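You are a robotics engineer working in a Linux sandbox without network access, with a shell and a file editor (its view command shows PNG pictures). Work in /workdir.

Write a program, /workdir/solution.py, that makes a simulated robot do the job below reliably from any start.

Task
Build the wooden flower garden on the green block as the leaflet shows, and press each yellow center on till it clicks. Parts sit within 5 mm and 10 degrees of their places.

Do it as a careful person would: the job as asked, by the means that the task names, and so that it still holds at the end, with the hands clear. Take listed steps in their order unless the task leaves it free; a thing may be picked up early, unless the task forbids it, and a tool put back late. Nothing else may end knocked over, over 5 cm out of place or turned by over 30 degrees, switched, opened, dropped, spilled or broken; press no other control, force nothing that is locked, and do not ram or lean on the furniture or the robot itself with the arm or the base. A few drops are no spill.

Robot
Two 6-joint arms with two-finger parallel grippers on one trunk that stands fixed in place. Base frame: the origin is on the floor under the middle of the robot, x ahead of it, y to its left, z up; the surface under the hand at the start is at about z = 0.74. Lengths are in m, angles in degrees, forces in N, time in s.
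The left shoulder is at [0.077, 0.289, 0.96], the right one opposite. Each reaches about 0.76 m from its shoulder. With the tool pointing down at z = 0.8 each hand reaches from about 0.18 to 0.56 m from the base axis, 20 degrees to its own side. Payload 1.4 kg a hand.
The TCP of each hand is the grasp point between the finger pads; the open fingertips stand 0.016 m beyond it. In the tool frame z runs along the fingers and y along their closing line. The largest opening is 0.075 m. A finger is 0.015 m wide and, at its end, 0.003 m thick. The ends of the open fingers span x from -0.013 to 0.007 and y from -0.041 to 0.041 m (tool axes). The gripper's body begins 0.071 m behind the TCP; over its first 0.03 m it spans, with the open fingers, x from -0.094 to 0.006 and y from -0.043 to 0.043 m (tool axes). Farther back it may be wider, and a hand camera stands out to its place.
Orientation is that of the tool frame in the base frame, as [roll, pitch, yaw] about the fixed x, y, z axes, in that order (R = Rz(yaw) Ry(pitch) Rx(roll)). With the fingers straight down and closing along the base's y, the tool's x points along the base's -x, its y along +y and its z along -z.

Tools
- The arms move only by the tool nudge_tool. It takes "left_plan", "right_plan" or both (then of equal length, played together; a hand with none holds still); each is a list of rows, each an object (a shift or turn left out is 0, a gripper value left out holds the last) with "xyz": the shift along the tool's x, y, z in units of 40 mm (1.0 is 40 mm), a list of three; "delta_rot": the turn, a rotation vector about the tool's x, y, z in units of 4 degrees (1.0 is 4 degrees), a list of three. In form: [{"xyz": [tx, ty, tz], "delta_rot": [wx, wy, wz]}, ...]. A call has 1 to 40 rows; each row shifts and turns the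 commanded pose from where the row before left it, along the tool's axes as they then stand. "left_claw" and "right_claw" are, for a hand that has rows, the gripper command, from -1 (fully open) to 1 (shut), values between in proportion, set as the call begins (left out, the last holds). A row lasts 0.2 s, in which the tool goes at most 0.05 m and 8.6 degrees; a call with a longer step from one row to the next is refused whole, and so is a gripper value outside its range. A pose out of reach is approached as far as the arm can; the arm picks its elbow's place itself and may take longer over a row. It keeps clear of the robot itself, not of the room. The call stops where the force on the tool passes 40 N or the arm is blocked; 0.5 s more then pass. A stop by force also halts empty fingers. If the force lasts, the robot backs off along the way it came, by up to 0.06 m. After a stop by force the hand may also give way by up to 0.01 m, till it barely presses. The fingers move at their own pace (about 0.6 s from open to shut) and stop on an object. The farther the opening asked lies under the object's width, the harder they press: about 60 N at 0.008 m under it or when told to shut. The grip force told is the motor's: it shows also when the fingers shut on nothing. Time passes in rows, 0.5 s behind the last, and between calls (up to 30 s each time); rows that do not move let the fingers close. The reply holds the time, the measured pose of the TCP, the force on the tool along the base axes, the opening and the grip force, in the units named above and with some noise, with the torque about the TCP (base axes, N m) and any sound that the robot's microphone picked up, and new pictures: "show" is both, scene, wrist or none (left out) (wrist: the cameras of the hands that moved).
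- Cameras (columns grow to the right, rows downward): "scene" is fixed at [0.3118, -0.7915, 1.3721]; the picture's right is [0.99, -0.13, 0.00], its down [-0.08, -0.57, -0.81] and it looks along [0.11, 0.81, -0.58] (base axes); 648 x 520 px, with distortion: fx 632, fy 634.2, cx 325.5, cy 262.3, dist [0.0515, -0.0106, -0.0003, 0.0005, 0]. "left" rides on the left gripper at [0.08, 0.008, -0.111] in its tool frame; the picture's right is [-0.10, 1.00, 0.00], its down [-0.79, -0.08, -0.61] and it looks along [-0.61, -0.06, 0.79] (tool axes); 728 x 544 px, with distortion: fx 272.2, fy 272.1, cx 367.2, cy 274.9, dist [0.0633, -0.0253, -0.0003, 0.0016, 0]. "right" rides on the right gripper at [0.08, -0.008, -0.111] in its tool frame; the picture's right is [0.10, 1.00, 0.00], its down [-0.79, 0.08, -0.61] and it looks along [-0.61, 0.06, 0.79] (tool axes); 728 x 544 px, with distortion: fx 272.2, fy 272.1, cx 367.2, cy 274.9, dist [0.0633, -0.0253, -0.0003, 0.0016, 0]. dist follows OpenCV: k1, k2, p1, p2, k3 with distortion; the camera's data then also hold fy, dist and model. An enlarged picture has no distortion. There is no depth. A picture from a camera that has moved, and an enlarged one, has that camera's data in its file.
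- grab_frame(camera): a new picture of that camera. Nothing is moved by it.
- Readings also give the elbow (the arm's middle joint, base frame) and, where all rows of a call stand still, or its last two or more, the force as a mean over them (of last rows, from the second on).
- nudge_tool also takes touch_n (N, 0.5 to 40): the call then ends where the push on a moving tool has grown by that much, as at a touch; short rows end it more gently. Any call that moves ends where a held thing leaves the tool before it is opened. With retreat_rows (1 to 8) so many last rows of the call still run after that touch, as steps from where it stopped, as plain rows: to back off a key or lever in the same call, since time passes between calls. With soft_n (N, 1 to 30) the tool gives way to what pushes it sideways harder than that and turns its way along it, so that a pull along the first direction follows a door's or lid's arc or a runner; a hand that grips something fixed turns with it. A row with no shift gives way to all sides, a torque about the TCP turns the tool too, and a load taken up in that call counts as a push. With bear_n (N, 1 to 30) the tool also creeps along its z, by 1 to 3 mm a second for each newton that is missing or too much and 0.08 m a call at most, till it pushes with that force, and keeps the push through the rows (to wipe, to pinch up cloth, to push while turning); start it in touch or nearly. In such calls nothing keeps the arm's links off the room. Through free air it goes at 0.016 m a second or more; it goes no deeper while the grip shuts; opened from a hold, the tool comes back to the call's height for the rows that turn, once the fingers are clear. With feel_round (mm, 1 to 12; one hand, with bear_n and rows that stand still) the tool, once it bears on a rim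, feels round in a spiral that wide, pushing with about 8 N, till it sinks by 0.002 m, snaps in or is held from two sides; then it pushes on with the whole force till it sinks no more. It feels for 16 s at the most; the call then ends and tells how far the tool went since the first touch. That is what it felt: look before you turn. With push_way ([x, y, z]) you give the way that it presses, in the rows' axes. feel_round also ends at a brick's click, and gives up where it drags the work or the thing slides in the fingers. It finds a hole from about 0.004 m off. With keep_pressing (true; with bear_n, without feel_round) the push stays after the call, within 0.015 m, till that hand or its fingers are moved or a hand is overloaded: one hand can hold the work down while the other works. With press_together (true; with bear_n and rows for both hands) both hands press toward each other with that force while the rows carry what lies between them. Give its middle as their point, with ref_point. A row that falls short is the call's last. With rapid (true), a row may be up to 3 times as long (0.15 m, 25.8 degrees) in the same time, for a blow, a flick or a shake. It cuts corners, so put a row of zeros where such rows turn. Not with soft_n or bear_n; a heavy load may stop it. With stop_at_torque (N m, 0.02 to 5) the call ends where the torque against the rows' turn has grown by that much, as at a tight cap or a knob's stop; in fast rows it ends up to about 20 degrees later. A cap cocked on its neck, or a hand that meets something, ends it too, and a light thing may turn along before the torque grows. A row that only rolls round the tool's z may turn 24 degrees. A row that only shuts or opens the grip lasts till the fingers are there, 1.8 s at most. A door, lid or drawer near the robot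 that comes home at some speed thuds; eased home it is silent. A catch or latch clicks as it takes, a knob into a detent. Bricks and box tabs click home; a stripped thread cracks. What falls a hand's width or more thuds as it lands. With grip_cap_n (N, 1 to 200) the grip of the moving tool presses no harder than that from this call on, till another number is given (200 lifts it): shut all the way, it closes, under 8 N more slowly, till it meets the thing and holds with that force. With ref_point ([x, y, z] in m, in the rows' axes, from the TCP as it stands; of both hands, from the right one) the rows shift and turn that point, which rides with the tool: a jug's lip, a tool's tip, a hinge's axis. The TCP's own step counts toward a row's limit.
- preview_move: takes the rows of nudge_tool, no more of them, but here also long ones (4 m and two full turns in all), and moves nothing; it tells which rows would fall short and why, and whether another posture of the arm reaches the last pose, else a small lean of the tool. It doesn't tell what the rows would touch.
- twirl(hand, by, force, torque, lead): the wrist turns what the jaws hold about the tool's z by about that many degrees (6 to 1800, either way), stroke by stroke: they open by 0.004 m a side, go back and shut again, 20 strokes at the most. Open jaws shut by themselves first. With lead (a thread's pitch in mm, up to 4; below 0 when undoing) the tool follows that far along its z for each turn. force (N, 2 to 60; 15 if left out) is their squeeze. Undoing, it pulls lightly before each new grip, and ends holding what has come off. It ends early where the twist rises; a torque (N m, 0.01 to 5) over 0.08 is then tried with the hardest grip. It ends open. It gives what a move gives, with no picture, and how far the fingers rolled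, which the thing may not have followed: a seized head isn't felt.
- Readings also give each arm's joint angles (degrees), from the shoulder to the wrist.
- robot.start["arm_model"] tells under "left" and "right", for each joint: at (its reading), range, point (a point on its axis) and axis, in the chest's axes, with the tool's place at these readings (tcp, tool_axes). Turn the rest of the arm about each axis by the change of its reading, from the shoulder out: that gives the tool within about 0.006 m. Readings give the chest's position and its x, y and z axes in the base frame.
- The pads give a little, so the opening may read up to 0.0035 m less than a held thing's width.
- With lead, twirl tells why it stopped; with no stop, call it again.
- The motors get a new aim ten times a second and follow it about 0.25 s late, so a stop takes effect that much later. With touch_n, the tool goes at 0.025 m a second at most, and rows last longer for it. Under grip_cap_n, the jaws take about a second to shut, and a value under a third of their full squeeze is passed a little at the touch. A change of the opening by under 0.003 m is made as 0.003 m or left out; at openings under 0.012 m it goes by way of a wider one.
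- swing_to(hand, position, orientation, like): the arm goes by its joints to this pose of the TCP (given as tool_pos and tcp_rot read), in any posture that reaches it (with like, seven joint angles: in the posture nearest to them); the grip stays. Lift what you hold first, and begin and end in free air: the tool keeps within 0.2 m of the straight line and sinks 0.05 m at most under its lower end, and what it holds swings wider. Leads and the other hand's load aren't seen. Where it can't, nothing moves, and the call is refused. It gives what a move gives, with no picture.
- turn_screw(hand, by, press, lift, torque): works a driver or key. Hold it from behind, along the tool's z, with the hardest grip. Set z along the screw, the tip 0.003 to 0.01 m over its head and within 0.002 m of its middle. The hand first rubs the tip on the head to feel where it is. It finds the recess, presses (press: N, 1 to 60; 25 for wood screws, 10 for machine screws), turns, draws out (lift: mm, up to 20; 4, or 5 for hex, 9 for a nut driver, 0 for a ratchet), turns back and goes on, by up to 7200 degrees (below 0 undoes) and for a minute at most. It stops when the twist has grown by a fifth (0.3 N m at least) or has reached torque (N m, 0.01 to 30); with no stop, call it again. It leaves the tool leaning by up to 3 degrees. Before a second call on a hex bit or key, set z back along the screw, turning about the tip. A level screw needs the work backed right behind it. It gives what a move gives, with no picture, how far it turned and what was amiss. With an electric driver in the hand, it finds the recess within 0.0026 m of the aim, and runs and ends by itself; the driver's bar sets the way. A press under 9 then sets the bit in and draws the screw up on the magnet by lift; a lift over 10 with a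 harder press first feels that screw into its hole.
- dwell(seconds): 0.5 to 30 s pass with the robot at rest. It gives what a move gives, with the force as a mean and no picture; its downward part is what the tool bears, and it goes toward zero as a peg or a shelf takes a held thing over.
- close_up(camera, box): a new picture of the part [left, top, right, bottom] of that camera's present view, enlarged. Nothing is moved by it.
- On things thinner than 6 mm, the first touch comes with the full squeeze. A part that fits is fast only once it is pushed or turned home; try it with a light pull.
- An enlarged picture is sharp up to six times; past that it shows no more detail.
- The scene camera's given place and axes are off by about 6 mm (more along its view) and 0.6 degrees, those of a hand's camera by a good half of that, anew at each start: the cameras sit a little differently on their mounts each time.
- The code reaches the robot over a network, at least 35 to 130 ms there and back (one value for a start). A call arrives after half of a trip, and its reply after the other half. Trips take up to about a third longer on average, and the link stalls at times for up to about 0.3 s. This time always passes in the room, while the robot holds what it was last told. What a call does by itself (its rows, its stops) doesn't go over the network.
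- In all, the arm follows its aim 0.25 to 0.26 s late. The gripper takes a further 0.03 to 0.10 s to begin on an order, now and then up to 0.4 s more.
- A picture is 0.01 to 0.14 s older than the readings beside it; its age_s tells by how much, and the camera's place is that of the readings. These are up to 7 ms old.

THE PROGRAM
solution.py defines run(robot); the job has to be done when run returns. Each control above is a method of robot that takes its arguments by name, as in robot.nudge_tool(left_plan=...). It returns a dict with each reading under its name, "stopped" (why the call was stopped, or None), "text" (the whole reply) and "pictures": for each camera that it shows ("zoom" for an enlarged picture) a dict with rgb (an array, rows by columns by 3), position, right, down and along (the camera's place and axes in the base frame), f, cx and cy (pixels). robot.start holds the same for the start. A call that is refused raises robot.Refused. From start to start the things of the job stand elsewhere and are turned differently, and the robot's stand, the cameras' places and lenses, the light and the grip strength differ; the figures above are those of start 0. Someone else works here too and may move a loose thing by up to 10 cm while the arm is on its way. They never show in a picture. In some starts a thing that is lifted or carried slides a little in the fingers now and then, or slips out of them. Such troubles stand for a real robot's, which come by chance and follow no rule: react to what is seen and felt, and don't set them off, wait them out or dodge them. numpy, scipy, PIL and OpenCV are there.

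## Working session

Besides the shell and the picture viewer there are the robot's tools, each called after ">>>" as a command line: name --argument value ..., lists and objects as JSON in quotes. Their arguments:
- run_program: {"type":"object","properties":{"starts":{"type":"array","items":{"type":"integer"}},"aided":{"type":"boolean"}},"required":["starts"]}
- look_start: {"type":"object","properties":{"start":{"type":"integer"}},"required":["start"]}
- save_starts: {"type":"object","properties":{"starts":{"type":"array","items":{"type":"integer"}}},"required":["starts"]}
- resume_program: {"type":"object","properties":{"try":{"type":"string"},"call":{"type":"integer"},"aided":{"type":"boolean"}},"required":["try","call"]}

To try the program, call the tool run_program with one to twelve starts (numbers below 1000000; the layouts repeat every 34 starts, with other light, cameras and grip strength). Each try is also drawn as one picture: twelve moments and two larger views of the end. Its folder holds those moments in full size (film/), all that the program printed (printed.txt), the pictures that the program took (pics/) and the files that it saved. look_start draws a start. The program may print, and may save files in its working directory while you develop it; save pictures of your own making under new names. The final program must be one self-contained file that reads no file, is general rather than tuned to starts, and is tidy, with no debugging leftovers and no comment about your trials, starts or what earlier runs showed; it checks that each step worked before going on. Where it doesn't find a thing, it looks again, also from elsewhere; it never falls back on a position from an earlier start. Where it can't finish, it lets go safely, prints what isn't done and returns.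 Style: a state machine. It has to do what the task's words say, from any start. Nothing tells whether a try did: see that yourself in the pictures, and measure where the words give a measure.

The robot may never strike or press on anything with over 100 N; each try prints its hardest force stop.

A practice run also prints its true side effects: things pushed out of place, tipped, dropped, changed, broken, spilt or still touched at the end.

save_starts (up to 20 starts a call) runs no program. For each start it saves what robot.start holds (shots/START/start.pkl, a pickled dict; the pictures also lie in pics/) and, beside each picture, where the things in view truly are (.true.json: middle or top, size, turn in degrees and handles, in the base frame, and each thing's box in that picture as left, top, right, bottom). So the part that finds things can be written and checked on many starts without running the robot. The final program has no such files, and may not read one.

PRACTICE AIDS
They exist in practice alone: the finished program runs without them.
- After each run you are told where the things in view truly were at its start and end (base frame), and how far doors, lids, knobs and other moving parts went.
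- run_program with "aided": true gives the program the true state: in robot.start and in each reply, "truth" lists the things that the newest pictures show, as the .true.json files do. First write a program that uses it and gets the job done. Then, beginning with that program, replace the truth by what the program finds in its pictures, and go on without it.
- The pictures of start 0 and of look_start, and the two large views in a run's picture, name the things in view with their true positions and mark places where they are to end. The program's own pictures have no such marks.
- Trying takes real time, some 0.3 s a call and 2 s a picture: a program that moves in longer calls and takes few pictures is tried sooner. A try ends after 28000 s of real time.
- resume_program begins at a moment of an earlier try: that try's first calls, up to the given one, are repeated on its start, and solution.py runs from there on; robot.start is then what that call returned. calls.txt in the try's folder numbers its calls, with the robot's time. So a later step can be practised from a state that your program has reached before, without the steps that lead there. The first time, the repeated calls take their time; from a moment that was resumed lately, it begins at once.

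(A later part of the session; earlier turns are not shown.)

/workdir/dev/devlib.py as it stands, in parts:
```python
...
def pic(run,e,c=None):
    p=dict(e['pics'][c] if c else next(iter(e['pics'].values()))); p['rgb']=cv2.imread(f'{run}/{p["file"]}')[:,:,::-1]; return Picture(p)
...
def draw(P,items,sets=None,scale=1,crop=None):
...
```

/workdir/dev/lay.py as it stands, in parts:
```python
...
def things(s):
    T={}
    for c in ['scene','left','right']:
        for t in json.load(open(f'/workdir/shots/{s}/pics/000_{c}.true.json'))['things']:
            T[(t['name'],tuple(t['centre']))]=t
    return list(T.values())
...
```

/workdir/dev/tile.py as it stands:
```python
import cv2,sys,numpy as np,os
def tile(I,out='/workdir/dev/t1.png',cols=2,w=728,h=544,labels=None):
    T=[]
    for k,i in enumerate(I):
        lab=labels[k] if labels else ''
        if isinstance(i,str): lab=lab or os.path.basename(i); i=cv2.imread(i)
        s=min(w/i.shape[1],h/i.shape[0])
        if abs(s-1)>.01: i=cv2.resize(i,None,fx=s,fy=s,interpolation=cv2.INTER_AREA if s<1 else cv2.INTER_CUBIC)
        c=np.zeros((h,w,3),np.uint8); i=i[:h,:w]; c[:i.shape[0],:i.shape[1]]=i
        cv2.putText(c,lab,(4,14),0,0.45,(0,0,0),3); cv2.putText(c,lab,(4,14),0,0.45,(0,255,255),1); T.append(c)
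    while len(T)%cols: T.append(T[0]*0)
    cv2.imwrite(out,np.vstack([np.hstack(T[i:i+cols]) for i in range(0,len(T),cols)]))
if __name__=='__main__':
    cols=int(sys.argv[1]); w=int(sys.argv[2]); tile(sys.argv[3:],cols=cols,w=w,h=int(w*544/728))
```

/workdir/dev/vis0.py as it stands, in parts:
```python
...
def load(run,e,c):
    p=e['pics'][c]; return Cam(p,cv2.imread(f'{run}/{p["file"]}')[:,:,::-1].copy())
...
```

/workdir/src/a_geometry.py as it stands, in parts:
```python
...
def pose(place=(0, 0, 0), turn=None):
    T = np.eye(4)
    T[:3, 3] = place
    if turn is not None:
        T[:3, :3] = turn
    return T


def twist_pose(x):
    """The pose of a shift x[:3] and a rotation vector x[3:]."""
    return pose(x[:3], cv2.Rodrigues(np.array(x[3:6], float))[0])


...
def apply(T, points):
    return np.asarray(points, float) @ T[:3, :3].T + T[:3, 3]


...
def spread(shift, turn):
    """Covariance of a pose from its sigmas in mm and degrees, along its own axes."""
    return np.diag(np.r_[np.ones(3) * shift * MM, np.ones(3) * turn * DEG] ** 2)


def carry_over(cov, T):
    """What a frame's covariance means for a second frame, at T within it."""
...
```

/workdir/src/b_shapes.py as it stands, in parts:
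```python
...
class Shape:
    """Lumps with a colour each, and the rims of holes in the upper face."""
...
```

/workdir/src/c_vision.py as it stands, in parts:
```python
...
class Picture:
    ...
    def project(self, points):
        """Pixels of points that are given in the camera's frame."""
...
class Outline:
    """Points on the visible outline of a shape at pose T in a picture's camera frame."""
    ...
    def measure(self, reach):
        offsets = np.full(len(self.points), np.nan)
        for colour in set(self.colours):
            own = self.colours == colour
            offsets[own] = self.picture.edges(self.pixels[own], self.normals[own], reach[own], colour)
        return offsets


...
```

View /workdir/dev/t1.png

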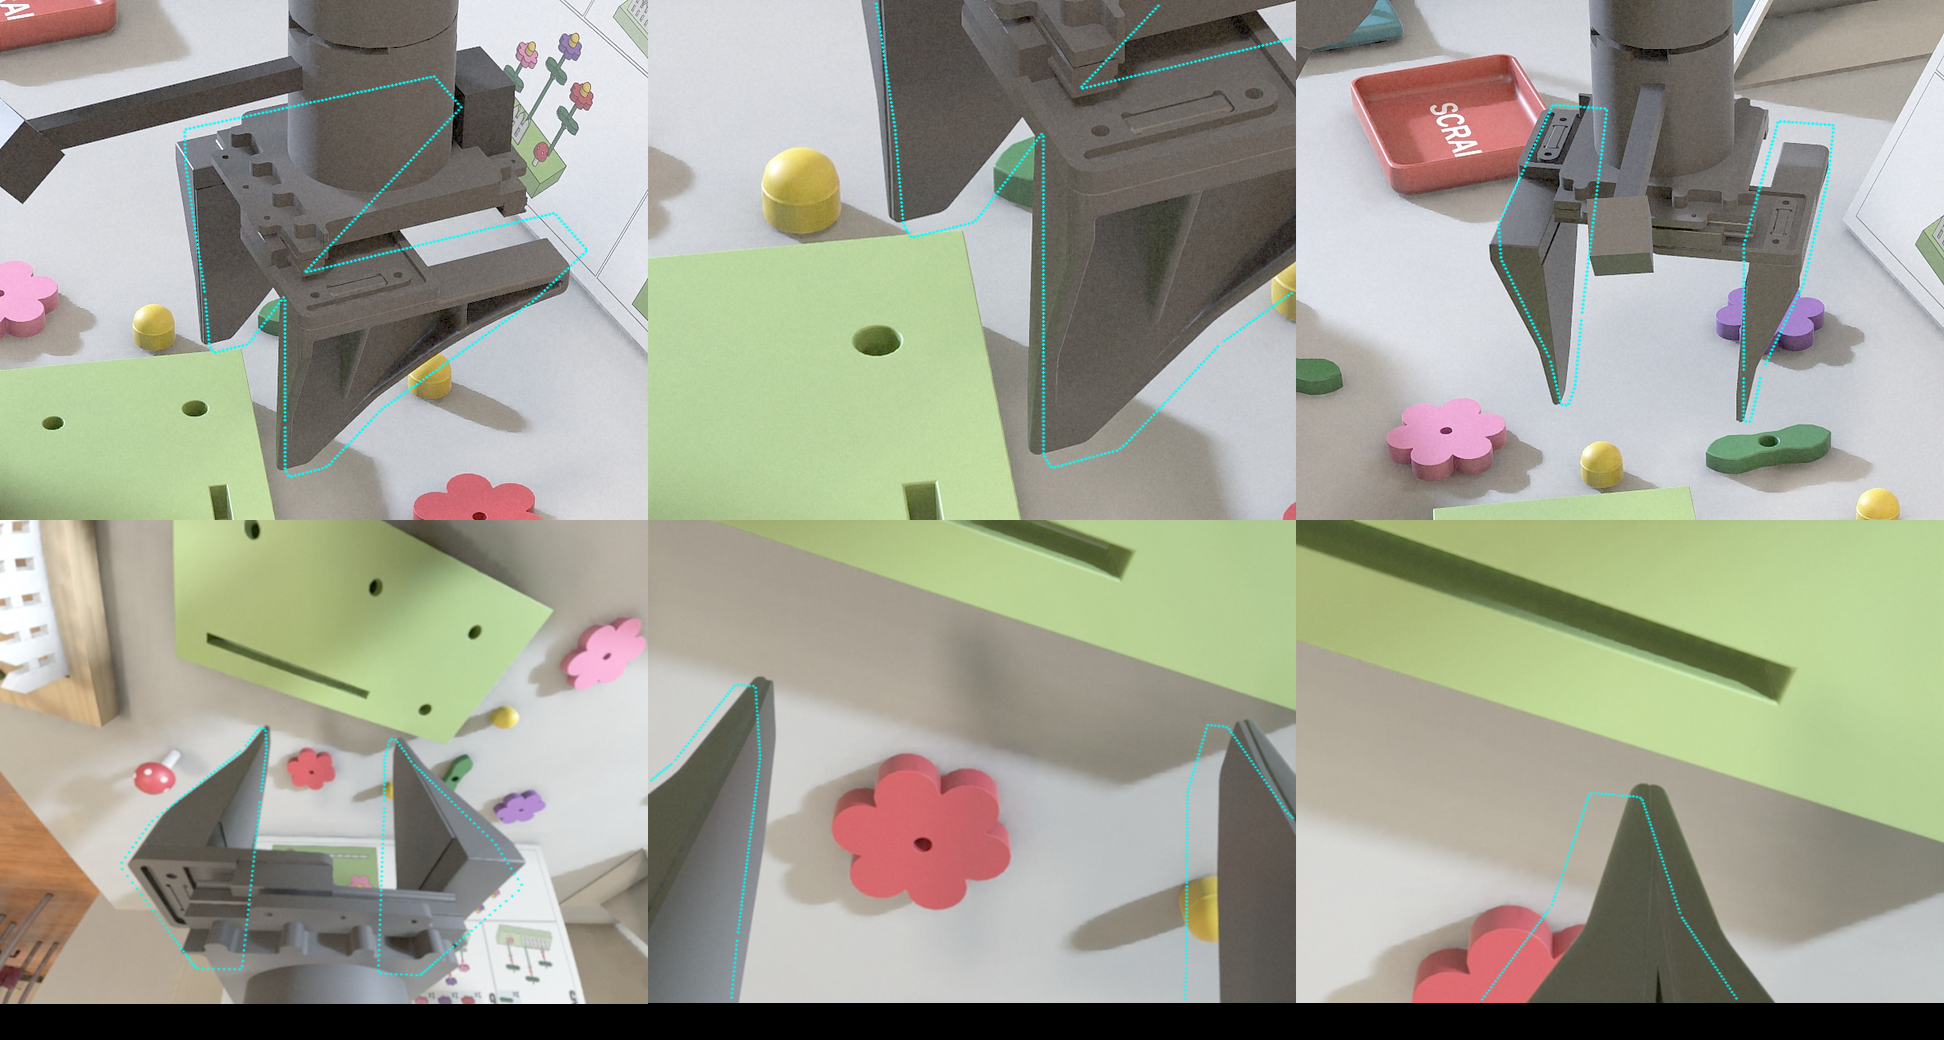

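```bash
cd /workdir; rm -f dev/t1.png; cat > dev/t.py <<'E'
from shapefit import *
run='runs/006_start2'; L=pickle.load(open(run+'/log.pkl','rb')); cams=pickle.load(open('dev/cams6.pkl','rb'))
r5='runs/005_start2'; L5=pickle.load(open(r5+'/log.pkl','rb'))
def rp(e,h='right'): return pose(e[h+'_tool_pos'],Rotation.from_euler('xyz',e[h+'_tcp_rot'],degrees=True).as_matrix())
M=inv(rp(L[9]))@pic(run,L[9],'right').told
def hand(op,p):
    secs=[(16,p[0],5.8,p[1]),(14.7,p[0]-1.2,6.8,p[2]),(p[3],p[4],p[12],p[5]),(-28,p[6],p[13],p[7]),(p[8],p[9],p[14],p[10]),(p[11],p[9],p[14],p[10])]
    def lump(ss,s): return [(x,s*(op/2+p[15]+t),z) for z,a,b,th in ss for x in (a,b) for t in (0,th)]
    return Shape('dark',[lump(ss,s) for s in(1,-1) for ss in (secs[:3],secs[2:4],secs[3:])])
p0=np.array([-4.5,2,3,-8,-24,6.5,-45,14,-55,-88,24,-62,7,7,7,0.]); ps=np.array([2,1,1,3,4,2,5,2,3,5,2,3,1,1,1,.5])
V=[(pic(run,L[i]),75,inv(cams['s'])@cams[c],9) for i,c in((10,9),(11,9),(18,17))]+[(pic(run,L[9],'right'),75,np.eye(4),0),(pic(run,L[16]),75,np.eye(4),0),(pic(r5,L5[92]),0,np.eye(4),0)]
x=np.r_[p0,np.zeros(6+6)]; x[16:19]=[1,2.5,0]
def TT(x,k): 
    e=np.zeros(3) if k>2 else x[22:25] if k<2 else x[25:28]
    return V[k][2]@inv(M)@twist_pose(np.r_[(x[16:19]+e)*MM,x[19:22]*DEG])
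for reach in (30,20,12,8,5,4,4):
    S=[]
    for k,v in enumerate(V):
        o=Outline(v[0],hand(v[1],x[:16]),TT(x,k),above=-.056); S.append((o,None,o.measure(np.full(len(o.points),max(3,reach*v[0].f/1600))),.3,0))
    def res(y):
        out=[(y[:16]-p0)/ps,y[16:19]/3,y[19:22]/.3,y[22:]/.5]
        for k,(o,_,off,_,_) in enumerate(S):
            r=(((o.picture.project(apply(TT(y,k),o.on(hand(V[k][1],y[:16]))))-o.pixels)*o.normals).sum(1)-off)[np.isfinite(off)]/(.3+o.picture.f/3000)
            c=reach/3; out.append(np.sign(r)*c*np.sqrt(np.log1p((r/c)**2))/2)
        return np.concatenate(out)
    x=least_squares(res,x,max_nfev=12).x
print(x[:16],x[16:])
tile([draw(v[0],[(hand(v[1],x[:16]),TT(x,k))],S) for k,v in enumerate(V)],cols=3,w=648,h=520)
E
python3 dev/t.py
```

```text
[ -5.65   2.27   2.06 -11.63 -28.94   7.09 -42.35  14.16 -53.63 -86.15  24.94 -62.00   6.52   6.48   6.49  -0.13] [ 3.85  2.95 -3.43 -0.71  0.22 -0.72 -0.83 -1.19  0.82  0.81 -0.26  0.87]
```

View /workdir/dev/t1.png

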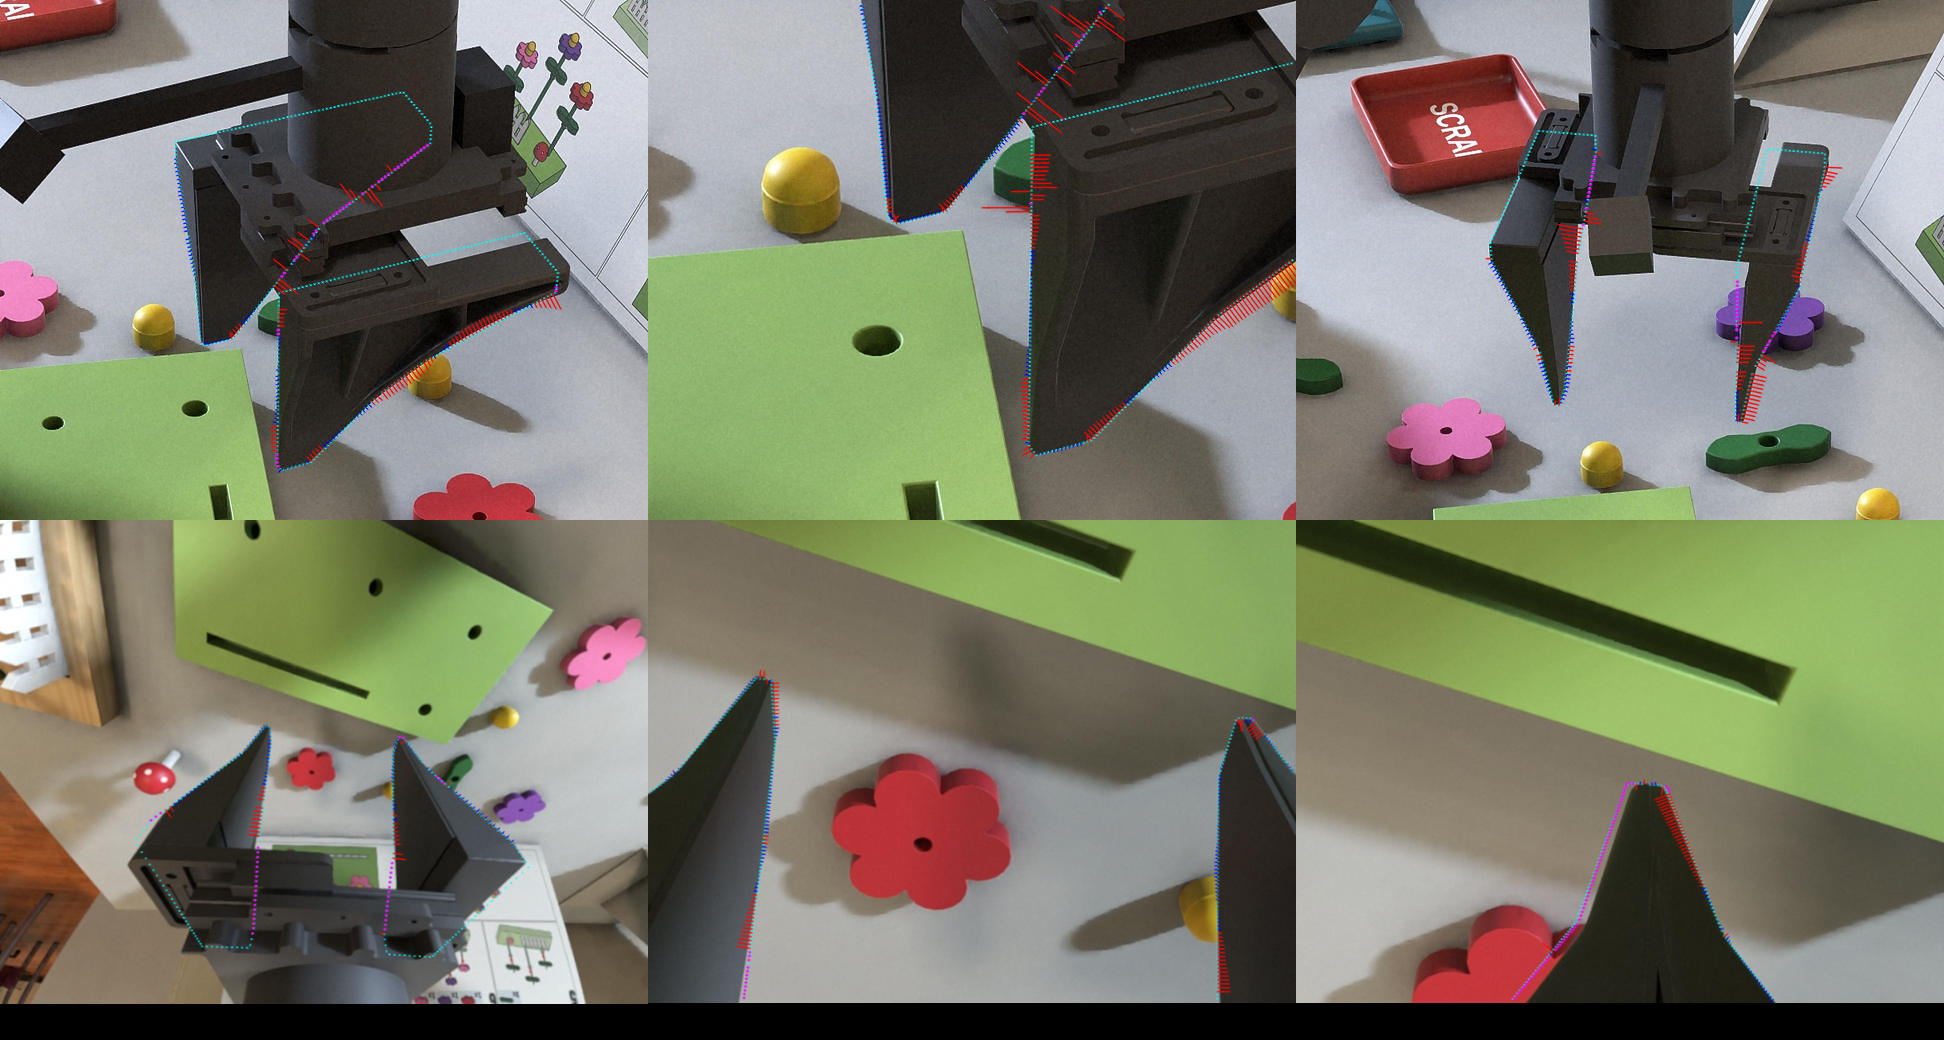

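```bash
cd /workdir; rm -f dev/t1.png; python3 - <<'E'
s=open('dev/t.py').read()
s=s.replace("op/2+p[15]+t)","op/2+p[15]+t+p[16]*(16-z)/70*(t==0)+p[17]*(7-x)/70)")
s=s.replace("7,7,7,0.])","7,7,7,0.,1,0])").replace("1,1,1,.5])","1,1,1,.5,1,1])")
for a,b in (('25:28','27:30'),('22:25','24:27'),('y[22:]','y[24:]'),('19:22','21:24'),('16:19','18:21'),(':16]',':18]'),('x[16:]','x[18:]')): s=s.replace(a,b)
s+='''
sh=hand(75,x[:18]); out=[]; ims=[]
for st in range(34):
    S0=pickle.load(open(f'shots/{st}/start.pkl','rb'))
    for h in('right','left'):
        P=Picture(S0['pictures'][h]); G=inv(P.told)@rp(S0,h)
        cov=carry_over(spread(3,.35),G)
        f=Fit([P],sh,G,cov,above=-.04); out.append(np.r_[vec(inv(G)@f.T),f.support,sig(f.cov)[:3]])
        if st<3: ims.append(draw(P,[],f.sets,2,(230,200,530,400)))
out=np.array(out); print(out[:12]); 
for k in(0,1): print(out[k::2].mean(0),out[k::2].std(0),out[k::2,6].min())
tile([draw(v[0],[(hand(v[1],x[:18]),TT(x,k))],S) for k,v in enumerate(V)][3:]+ims,cols=3,w=600,h=400)
'''
open('dev/t.py','w').write(s)
E
python3 dev/t.py
```

```text
[ -5.26   2.30  -0.14 -12.77 -34.19   6.88 -45.42  13.42 -54.09 -91.02  25.21 -62.12   7.29   7.02   6.76  -0.53   3.63   0.03] [ 4.58  3.16 -4.46 -0.38  0.25 -0.28 -1.32 -1.82  0.77  1.29 -0.68  1.40]
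[[ 1.02 -0.33 -3.98 -0.01  0.24 -0.26  0.91  0.16  0.14  0.33]
 [11.68  0.76 -6.65 -0.18  0.30  0.24  0.85  0.15  0.15  0.31]
 [ 2.57 -0.14 -2.55 -0.37  0.07 -0.07  0.78  0.18  0.15  0.40]
 [ 1.67 -1.99  0.05  0.24  0.18  0.13  0.89  0.17  0.14  0.34]
 [ 4.09  3.20 -5.00 -0.34  0.05 -0.20  0.86  0.16  0.15  0.33]
 [-1.26 -1.30  1.88  0.10  0.13  0.13  0.89  0.18  0.14  0.36]
 [ 4.85 -3.47 -7.48  0.00  0.17  0.04  0.90  0.15  0.14  0.30]
 [ 3.33  0.70 -7.51  0.03  0.12  0.02  0.89  0.15  0.14  0.30]
 [-0.82  0.45 -2.16 -0.11  0.08 -0.18  0.84  0.17  0.15  0.37]
 [-0.87  2.47  0.31  0.21  0.13 -0.12  0.91  0.17  0.14  0.34]
 [ 2.64 -4.18 -3.58 -0.03  0.05 -0.10  0.89  0.16  0.15  0.33]
 [ 7.15 -2.38  1.17  0.35  0.29  0.05  0.87  0.16  0.14  0.34]]
[ 2.00 -0.50 -2.68 -0.07  0.13 -0.17  0.85  0.17  0.15  0.35] [ 2.57  1.95  3.27  0.14  0.09  0.11  0.04  0.01  0.01  0.03] 0.71900826446281
[ 1.69  0.18 -2.87  0.08  0.14  0.09  0.87  0.16  0.14  0.34] [ 3.48  2.25  3.03  0.18  0.09  0.14  0.03  0.01  0.00  0.02] 0.7704918032786885
```

View /workdir/dev/t1.png

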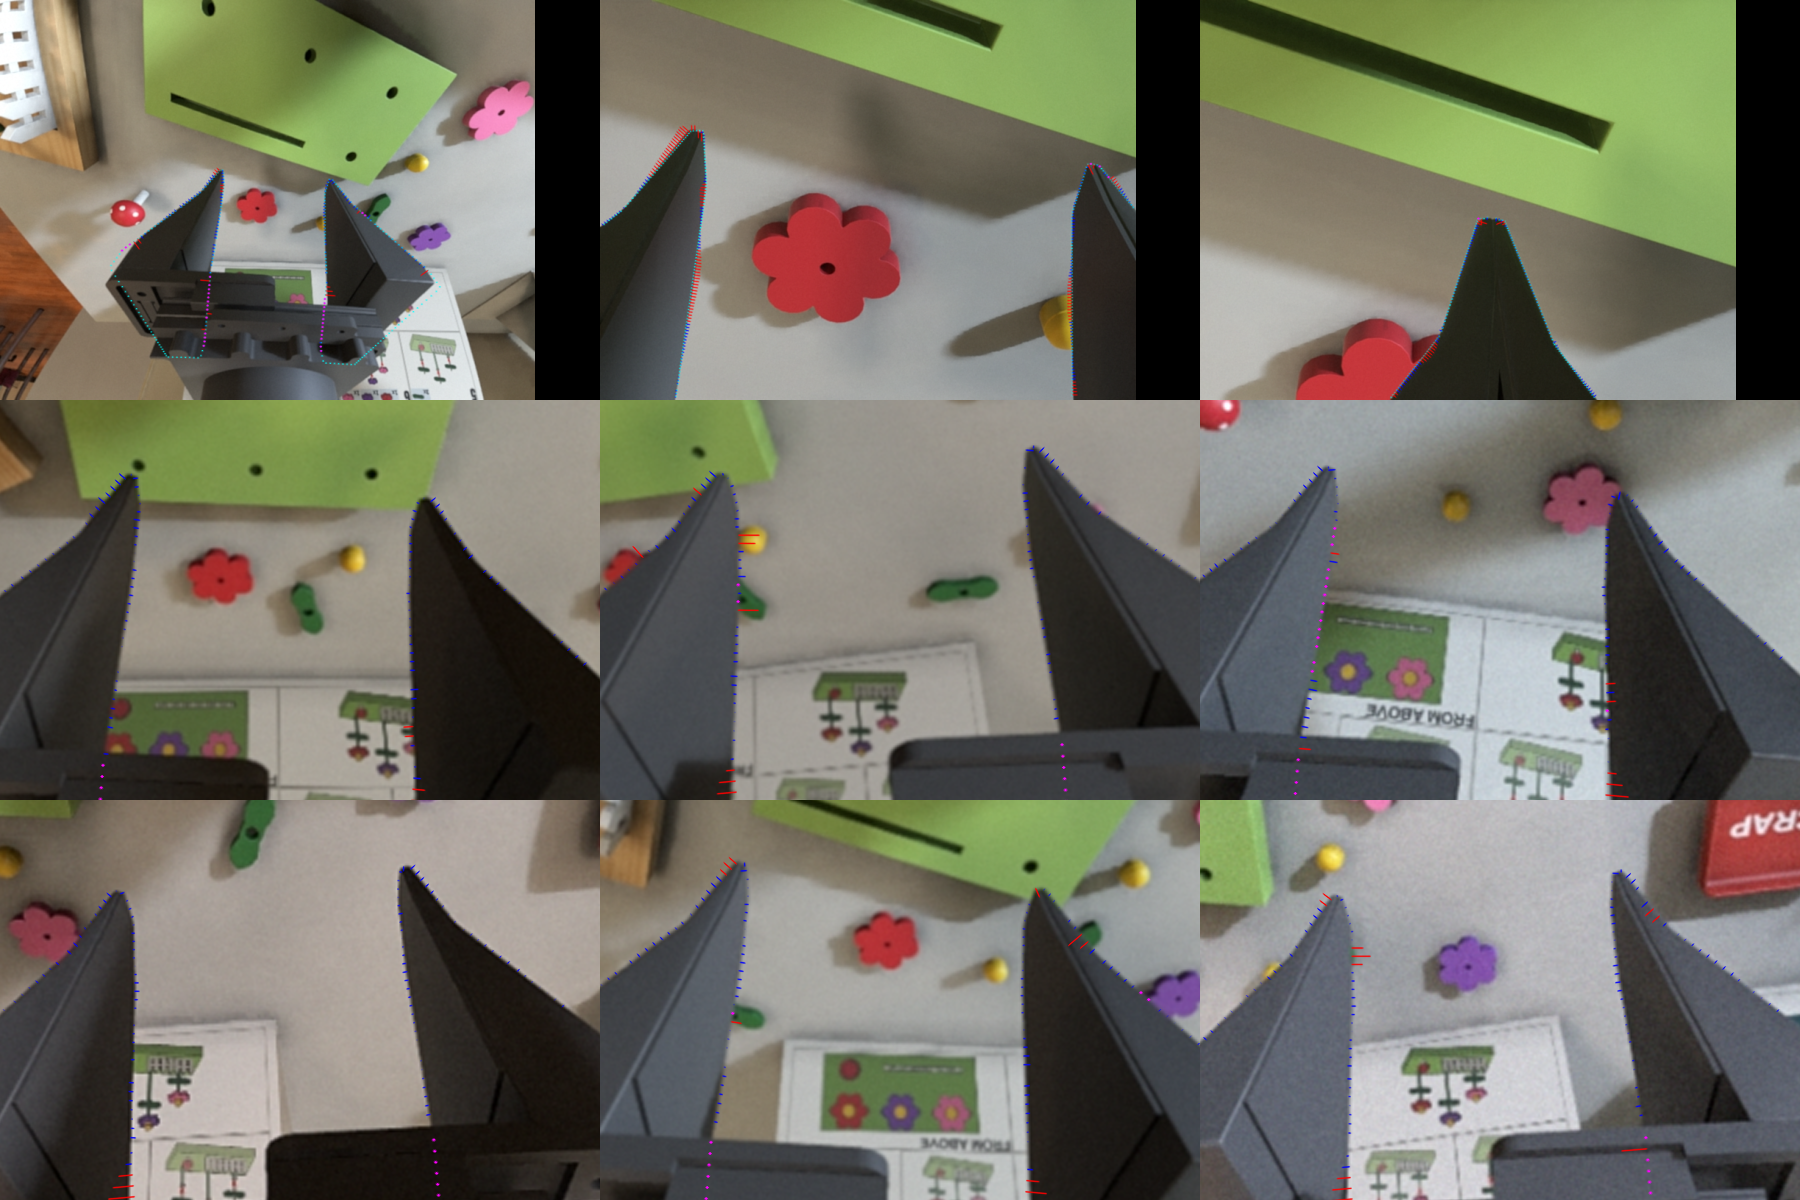

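```bash
cd /workdir; rm -f dev/t1.png; python3 - <<'E'
s=open('dev/t.py').read()
s=s.replace("y[18:21]/3","(y[18:21]-[2.5,3.3,-1.5])/.05").replace("x[18:21]=[1,2.5,0]","x[18:21]=[2.5,3.3,-1.5]").replace("ps=np.array([2,1,1,","ps=np.array([2,.5,.3,")
s=s.replace("print(out[:12]); ","")
open('dev/t.py','w').write(s)
E
python3 dev/t.py
python3 - <<'E'
import sys; sys.path.insert(0,'/workdir/dev')
from lay import *
for s in range(34):
    T={t['name']:t for t in things(s)}
    if 'stem block' not in T: print(s,'none'); continue
    H=T['stem block']; a=np.radians(H['yaw']); R=np.array([[np.cos(a),np.sin(a)],[-np.sin(a),np.cos(a)]])
    print(s,H['centre'][:2],H['yaw'],[ (np.round(R@(np.array(T[n]['centre'][:2])-H['centre'][:2])*1000).astype(int).tolist() if n in T else None) for n in('picket fence','short stem','middling stem','long stem','wooden toadstool')], T['lawn block']['centre'][:2],T['lawn block']['yaw'],[(t['centre'],t['yaw'],t['size']) for t in things(s) if t['name'].startswith('leaflet') or 'instr' in t['name']][:1])
print(sorted({t['name'] for s in range(34) for t in things(s)}))
E
```

```text
[ -4.74   2.70   2.92 -12.53 -32.89   6.02 -45.27  12.61 -53.83 -90.35  24.71 -62.00   7.49   7.38   7.35   0.19   3.23   0.15] [ 2.54  3.42 -1.52 -0.17  0.23 -0.22 -0.35 -0.07 -0.18  0.34 -0.56  0.75]
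[ 0.35 -0.32  0.49 -0.07 -0.11 -0.14  0.85  0.18  0.15  0.37] [ 2.61  1.99  3.34  0.12  0.09  0.12  0.04  0.01  0.00  0.03] 0.7217391304347827
[ 0.00 -0.00  0.30  0.08 -0.13  0.05  0.87  0.18  0.15  0.35] [ 3.54  2.29  3.08  0.17  0.08  0.12  0.03  0.01  0.00  0.02] 0.7583333333333333
0 [0.367, -0.34] -149.0 [[0, -22], [-26, 21], [24, 22], [-76, 21], [-215, 1]] [0.384, -0.113] -87.0 []
1 [0.226, -0.443] -177.0 [[0, -22], [-25, 21], [25, 22], [-75, 22], [-139, 10]] [0.247, -0.252] -100.0 []
2 [0.329, -0.321] 167.0 [[0, -22], [-26, 22], [25, 22], [-76, 22], [-130, -85]] [0.339, -0.107] 78.0 []
3 [0.281, -0.318] -158.0 [[1, -22], [-24, 23], [21, 21], [-74, 22], [-154, 116]] [0.312, -0.093] -98.0 []
4 none
5 none
6 none
7 none
8 [0.419, -0.417] 179.0 [[-1, -22], [-25, 22], [25, 21], [-75, 21], [-146, -163]] [0.395, -0.106] -97.0 []
9 [0.371, -0.4] 180.0 [[-1, -22], [-25, 22], [25, 21], [-75, 22], [-74, -104]] [0.33, -0.175] -87.0 []
10 none
11 [0.352, -0.366] -163.0 [[0, -22], [-25, 22], [25, 22], [-75, 22], [-193, -29]] [0.303, -0.12] -87.0 []
12 none
13 [0.37, -0.461] 177.0 [[-1, -22], [-25, 23], [25, 22], [-75, 22], [-177, 4]] [0.313, -0.243] -70.0 []
14 [0.343, -0.416] -179.0 [[0, -22], [-25, 22], [25, 22], [-75, 22], [14, 86]] [0.39, -0.232] 86.0 []
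15 [0.35, -0.375] 180.0 [[0, -22], [-25, 22], [25, 22], [-75, 22], [-142, -176]] [0.288, -0.194] -90.0 []
16 none
17 [0.455, -0.35] -172.0 [[0, -22], [-25, 22], [25, 22], [-75, 22], [-16, -92]] [0.338, -0.1] -89.0 []
18 [0.381, -0.362] 174.0 [[0, -22], [-25, 21], [25, 23], [-76, 21], [-190, -71]] [0.463, -0.16] -99.0 []
19 none
20 none
21 none
22 [0.286, -0.427] -176.0 [[-1, -22], [-26, 22], [25, 22], [-76, 22], [-110, -171]] [0.238, -0.236] 91.0 []
23 none
24 [0.383, -0.384] -160.0 [[0, -21], [-25, 22], [24, 23], [-75, 22], [156, -11]] [0.255, -0.162] -79.0 []
25 none
26 [0.439, -0.409] -167.0 [[0, -23], [-26, 22], [25, 22], [-75, 21], [-231, 30]] [0.404, -0.153] -67.0 []
27 [0.356, -0.505] 176.0 [[0, -22], [-25, 21], [25, 22], [-75, 22], [-134, -202]] [0.33, -0.257] -78.0 []
28 [0.336, -0.34] -177.0 [[0, -22], [-24, 22], [25, 22], [-74, 22], [-214, -5]] [0.342, -0.078] -82.0 []
29 none
30 [0.353, -0.308] -177.0 [[0, -22], [-25, 22], [25, 22], [-75, 23], [-80, -176]] [0.307, -0.077] -95.0 []
31 [0.3, -0.334] -164.0 [[1, -23], [-25, 22], [25, 22], [-75, 21], [-141, -71]] [0.282, -0.101] -116.0 []
32 [0.406, -0.396] -176.0 [[0, -22], [-25, 22], [26, 22], [-75, 21], [137, -68]] [0.345, -0.172] -86.0 []
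33 [0.408, -0.29] -174.0 [[0, -22], [-26, 22], [24, 23], [-75, 22], [79, 80]] [0.314, -0.039] -90.0 []
['flower center', 'lawn block', 'leaf pair', 'long stem', 'middling stem', 'new pad', 'picket fence', 'pink blossom', 'purple blossom', 'red blossom', 'short stem', 'stem block', 'wooden toadstool', 'worn pad']
```

```bash
cd /workdir; python3 - <<'E'
import sys; sys.path.insert(0,'/workdir/dev')
from lay import *
for s in range(34):
    A=things(s); T={t['name']:t for t in A}
    if 'stem block' in T: 
        if len(A)<16: print(s,len(A))
        continue
    print(s,len(A),[ (T[n]['centre'][:2],T[n]['yaw']) if n in T else None for n in('picket fence','short stem','middling stem','long stem','wooden toadstool','lawn block')])
print({(t['name'],t['tilt']) for s in range(34) for t in things(s) if t['tilt']})
E
rm -f dev/t1.png; python3 dev/tile.py 3 600 shots/{4,5,6,7,10,12,16,19,20}/pics/000_right.png
```

```text
4 16 [([0.351, -0.339], 178.0), ([0.375, -0.384], 178.0), ([0.325, -0.382], 178.0), ([0.425, -0.386], 178.0), ([0.442, -0.231], -104.0), ([0.32, -0.136], -90.0)]
5 16 [([0.45, -0.253], 180.0), ([0.475, -0.297], 180.0), ([0.425, -0.297], 180.0), ([0.525, -0.297], 180.0), ([0.558, -0.352], -116.0), ([0.421, -0.092], -85.0)]
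6 16 [([0.375, -0.384], -176.0), ([0.403, -0.426], -176.0), ([0.353, -0.429], -176.0), ([0.453, -0.423], -176.0), ([0.452, -0.268], 38.0), ([0.324, -0.187], 105.0)]
7 16 [([0.421, -0.349], 173.0), ([0.441, -0.395], 173.0), ([0.391, -0.389], 173.0), ([0.49, -0.401], 173.0), ([0.546, -0.459], -9.0), ([0.41, -0.141], -106.0)]
10 16 [([0.456, -0.274], -154.0), ([0.497, -0.303], -154.0), ([0.452, -0.325], -154.0), ([0.542, -0.282], -154.0), ([0.509, 0.041], -75.0), ([0.388, -0.031], -104.0)]
12 16 [([0.464, -0.352], 178.0), ([0.487, -0.397], 178.0), ([0.437, -0.395], 178.0), ([0.537, -0.398], 178.0), ([0.642, -0.331], 36.0), ([0.401, -0.123], -83.0)]
16 16 [([0.45, -0.353], 180.0), ([0.475, -0.397], 180.0), ([0.425, -0.397], 180.0), ([0.525, -0.397], 180.0), ([0.52, -0.456], -165.0), ([0.43, -0.193], -123.0)]
19 16 [([0.361, -0.345], 180.0), ([0.385, -0.389], 180.0), ([0.335, -0.389], 180.0), ([0.435, -0.389], 180.0), ([0.31, -0.455], -122.0), ([0.306, -0.164], -108.0)]
20 16 [([0.47, -0.489], -174.0), ([0.499, -0.53], -174.0), ([0.45, -0.536], -174.0), ([0.549, -0.525], -174.0), ([0.556, -0.335], 71.0), ([0.42, -0.24], -90.0)]
21 16 [([0.3, -0.371], 154.0), ([0.304, -0.422], 154.0), ([0.259, -0.4], 154.0), ([0.349, -0.443], 154.0), ([0.515, -0.265], -118.0), ([0.287, -0.169], 84.0)]
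23 16 [([0.408, -0.4], -179.0), ([0.434, -0.444], -179.0), ([0.384, -0.445], -179.0), ([0.484, -0.443], -179.0), ([0.579, -0.485], -96.0), ([0.442, -0.235], -93.0)]
25 16 [([0.272, -0.413], 160.0), ([0.281, -0.463], 160.0), ([0.234, -0.446], 160.0), ([0.328, -0.48], 160.0), ([0.428, -0.466], 176.0), ([0.248, -0.202], -88.0)]
29 16 [([0.525, -0.34], 163.0), ([0.536, -0.39], 163.0), ([0.488, -0.375], 163.0), ([0.583, -0.405], 163.0), ([0.538, -0.228], 73.0), ([0.43, -0.125], 91.0)]
{('middling stem', 4)}
```

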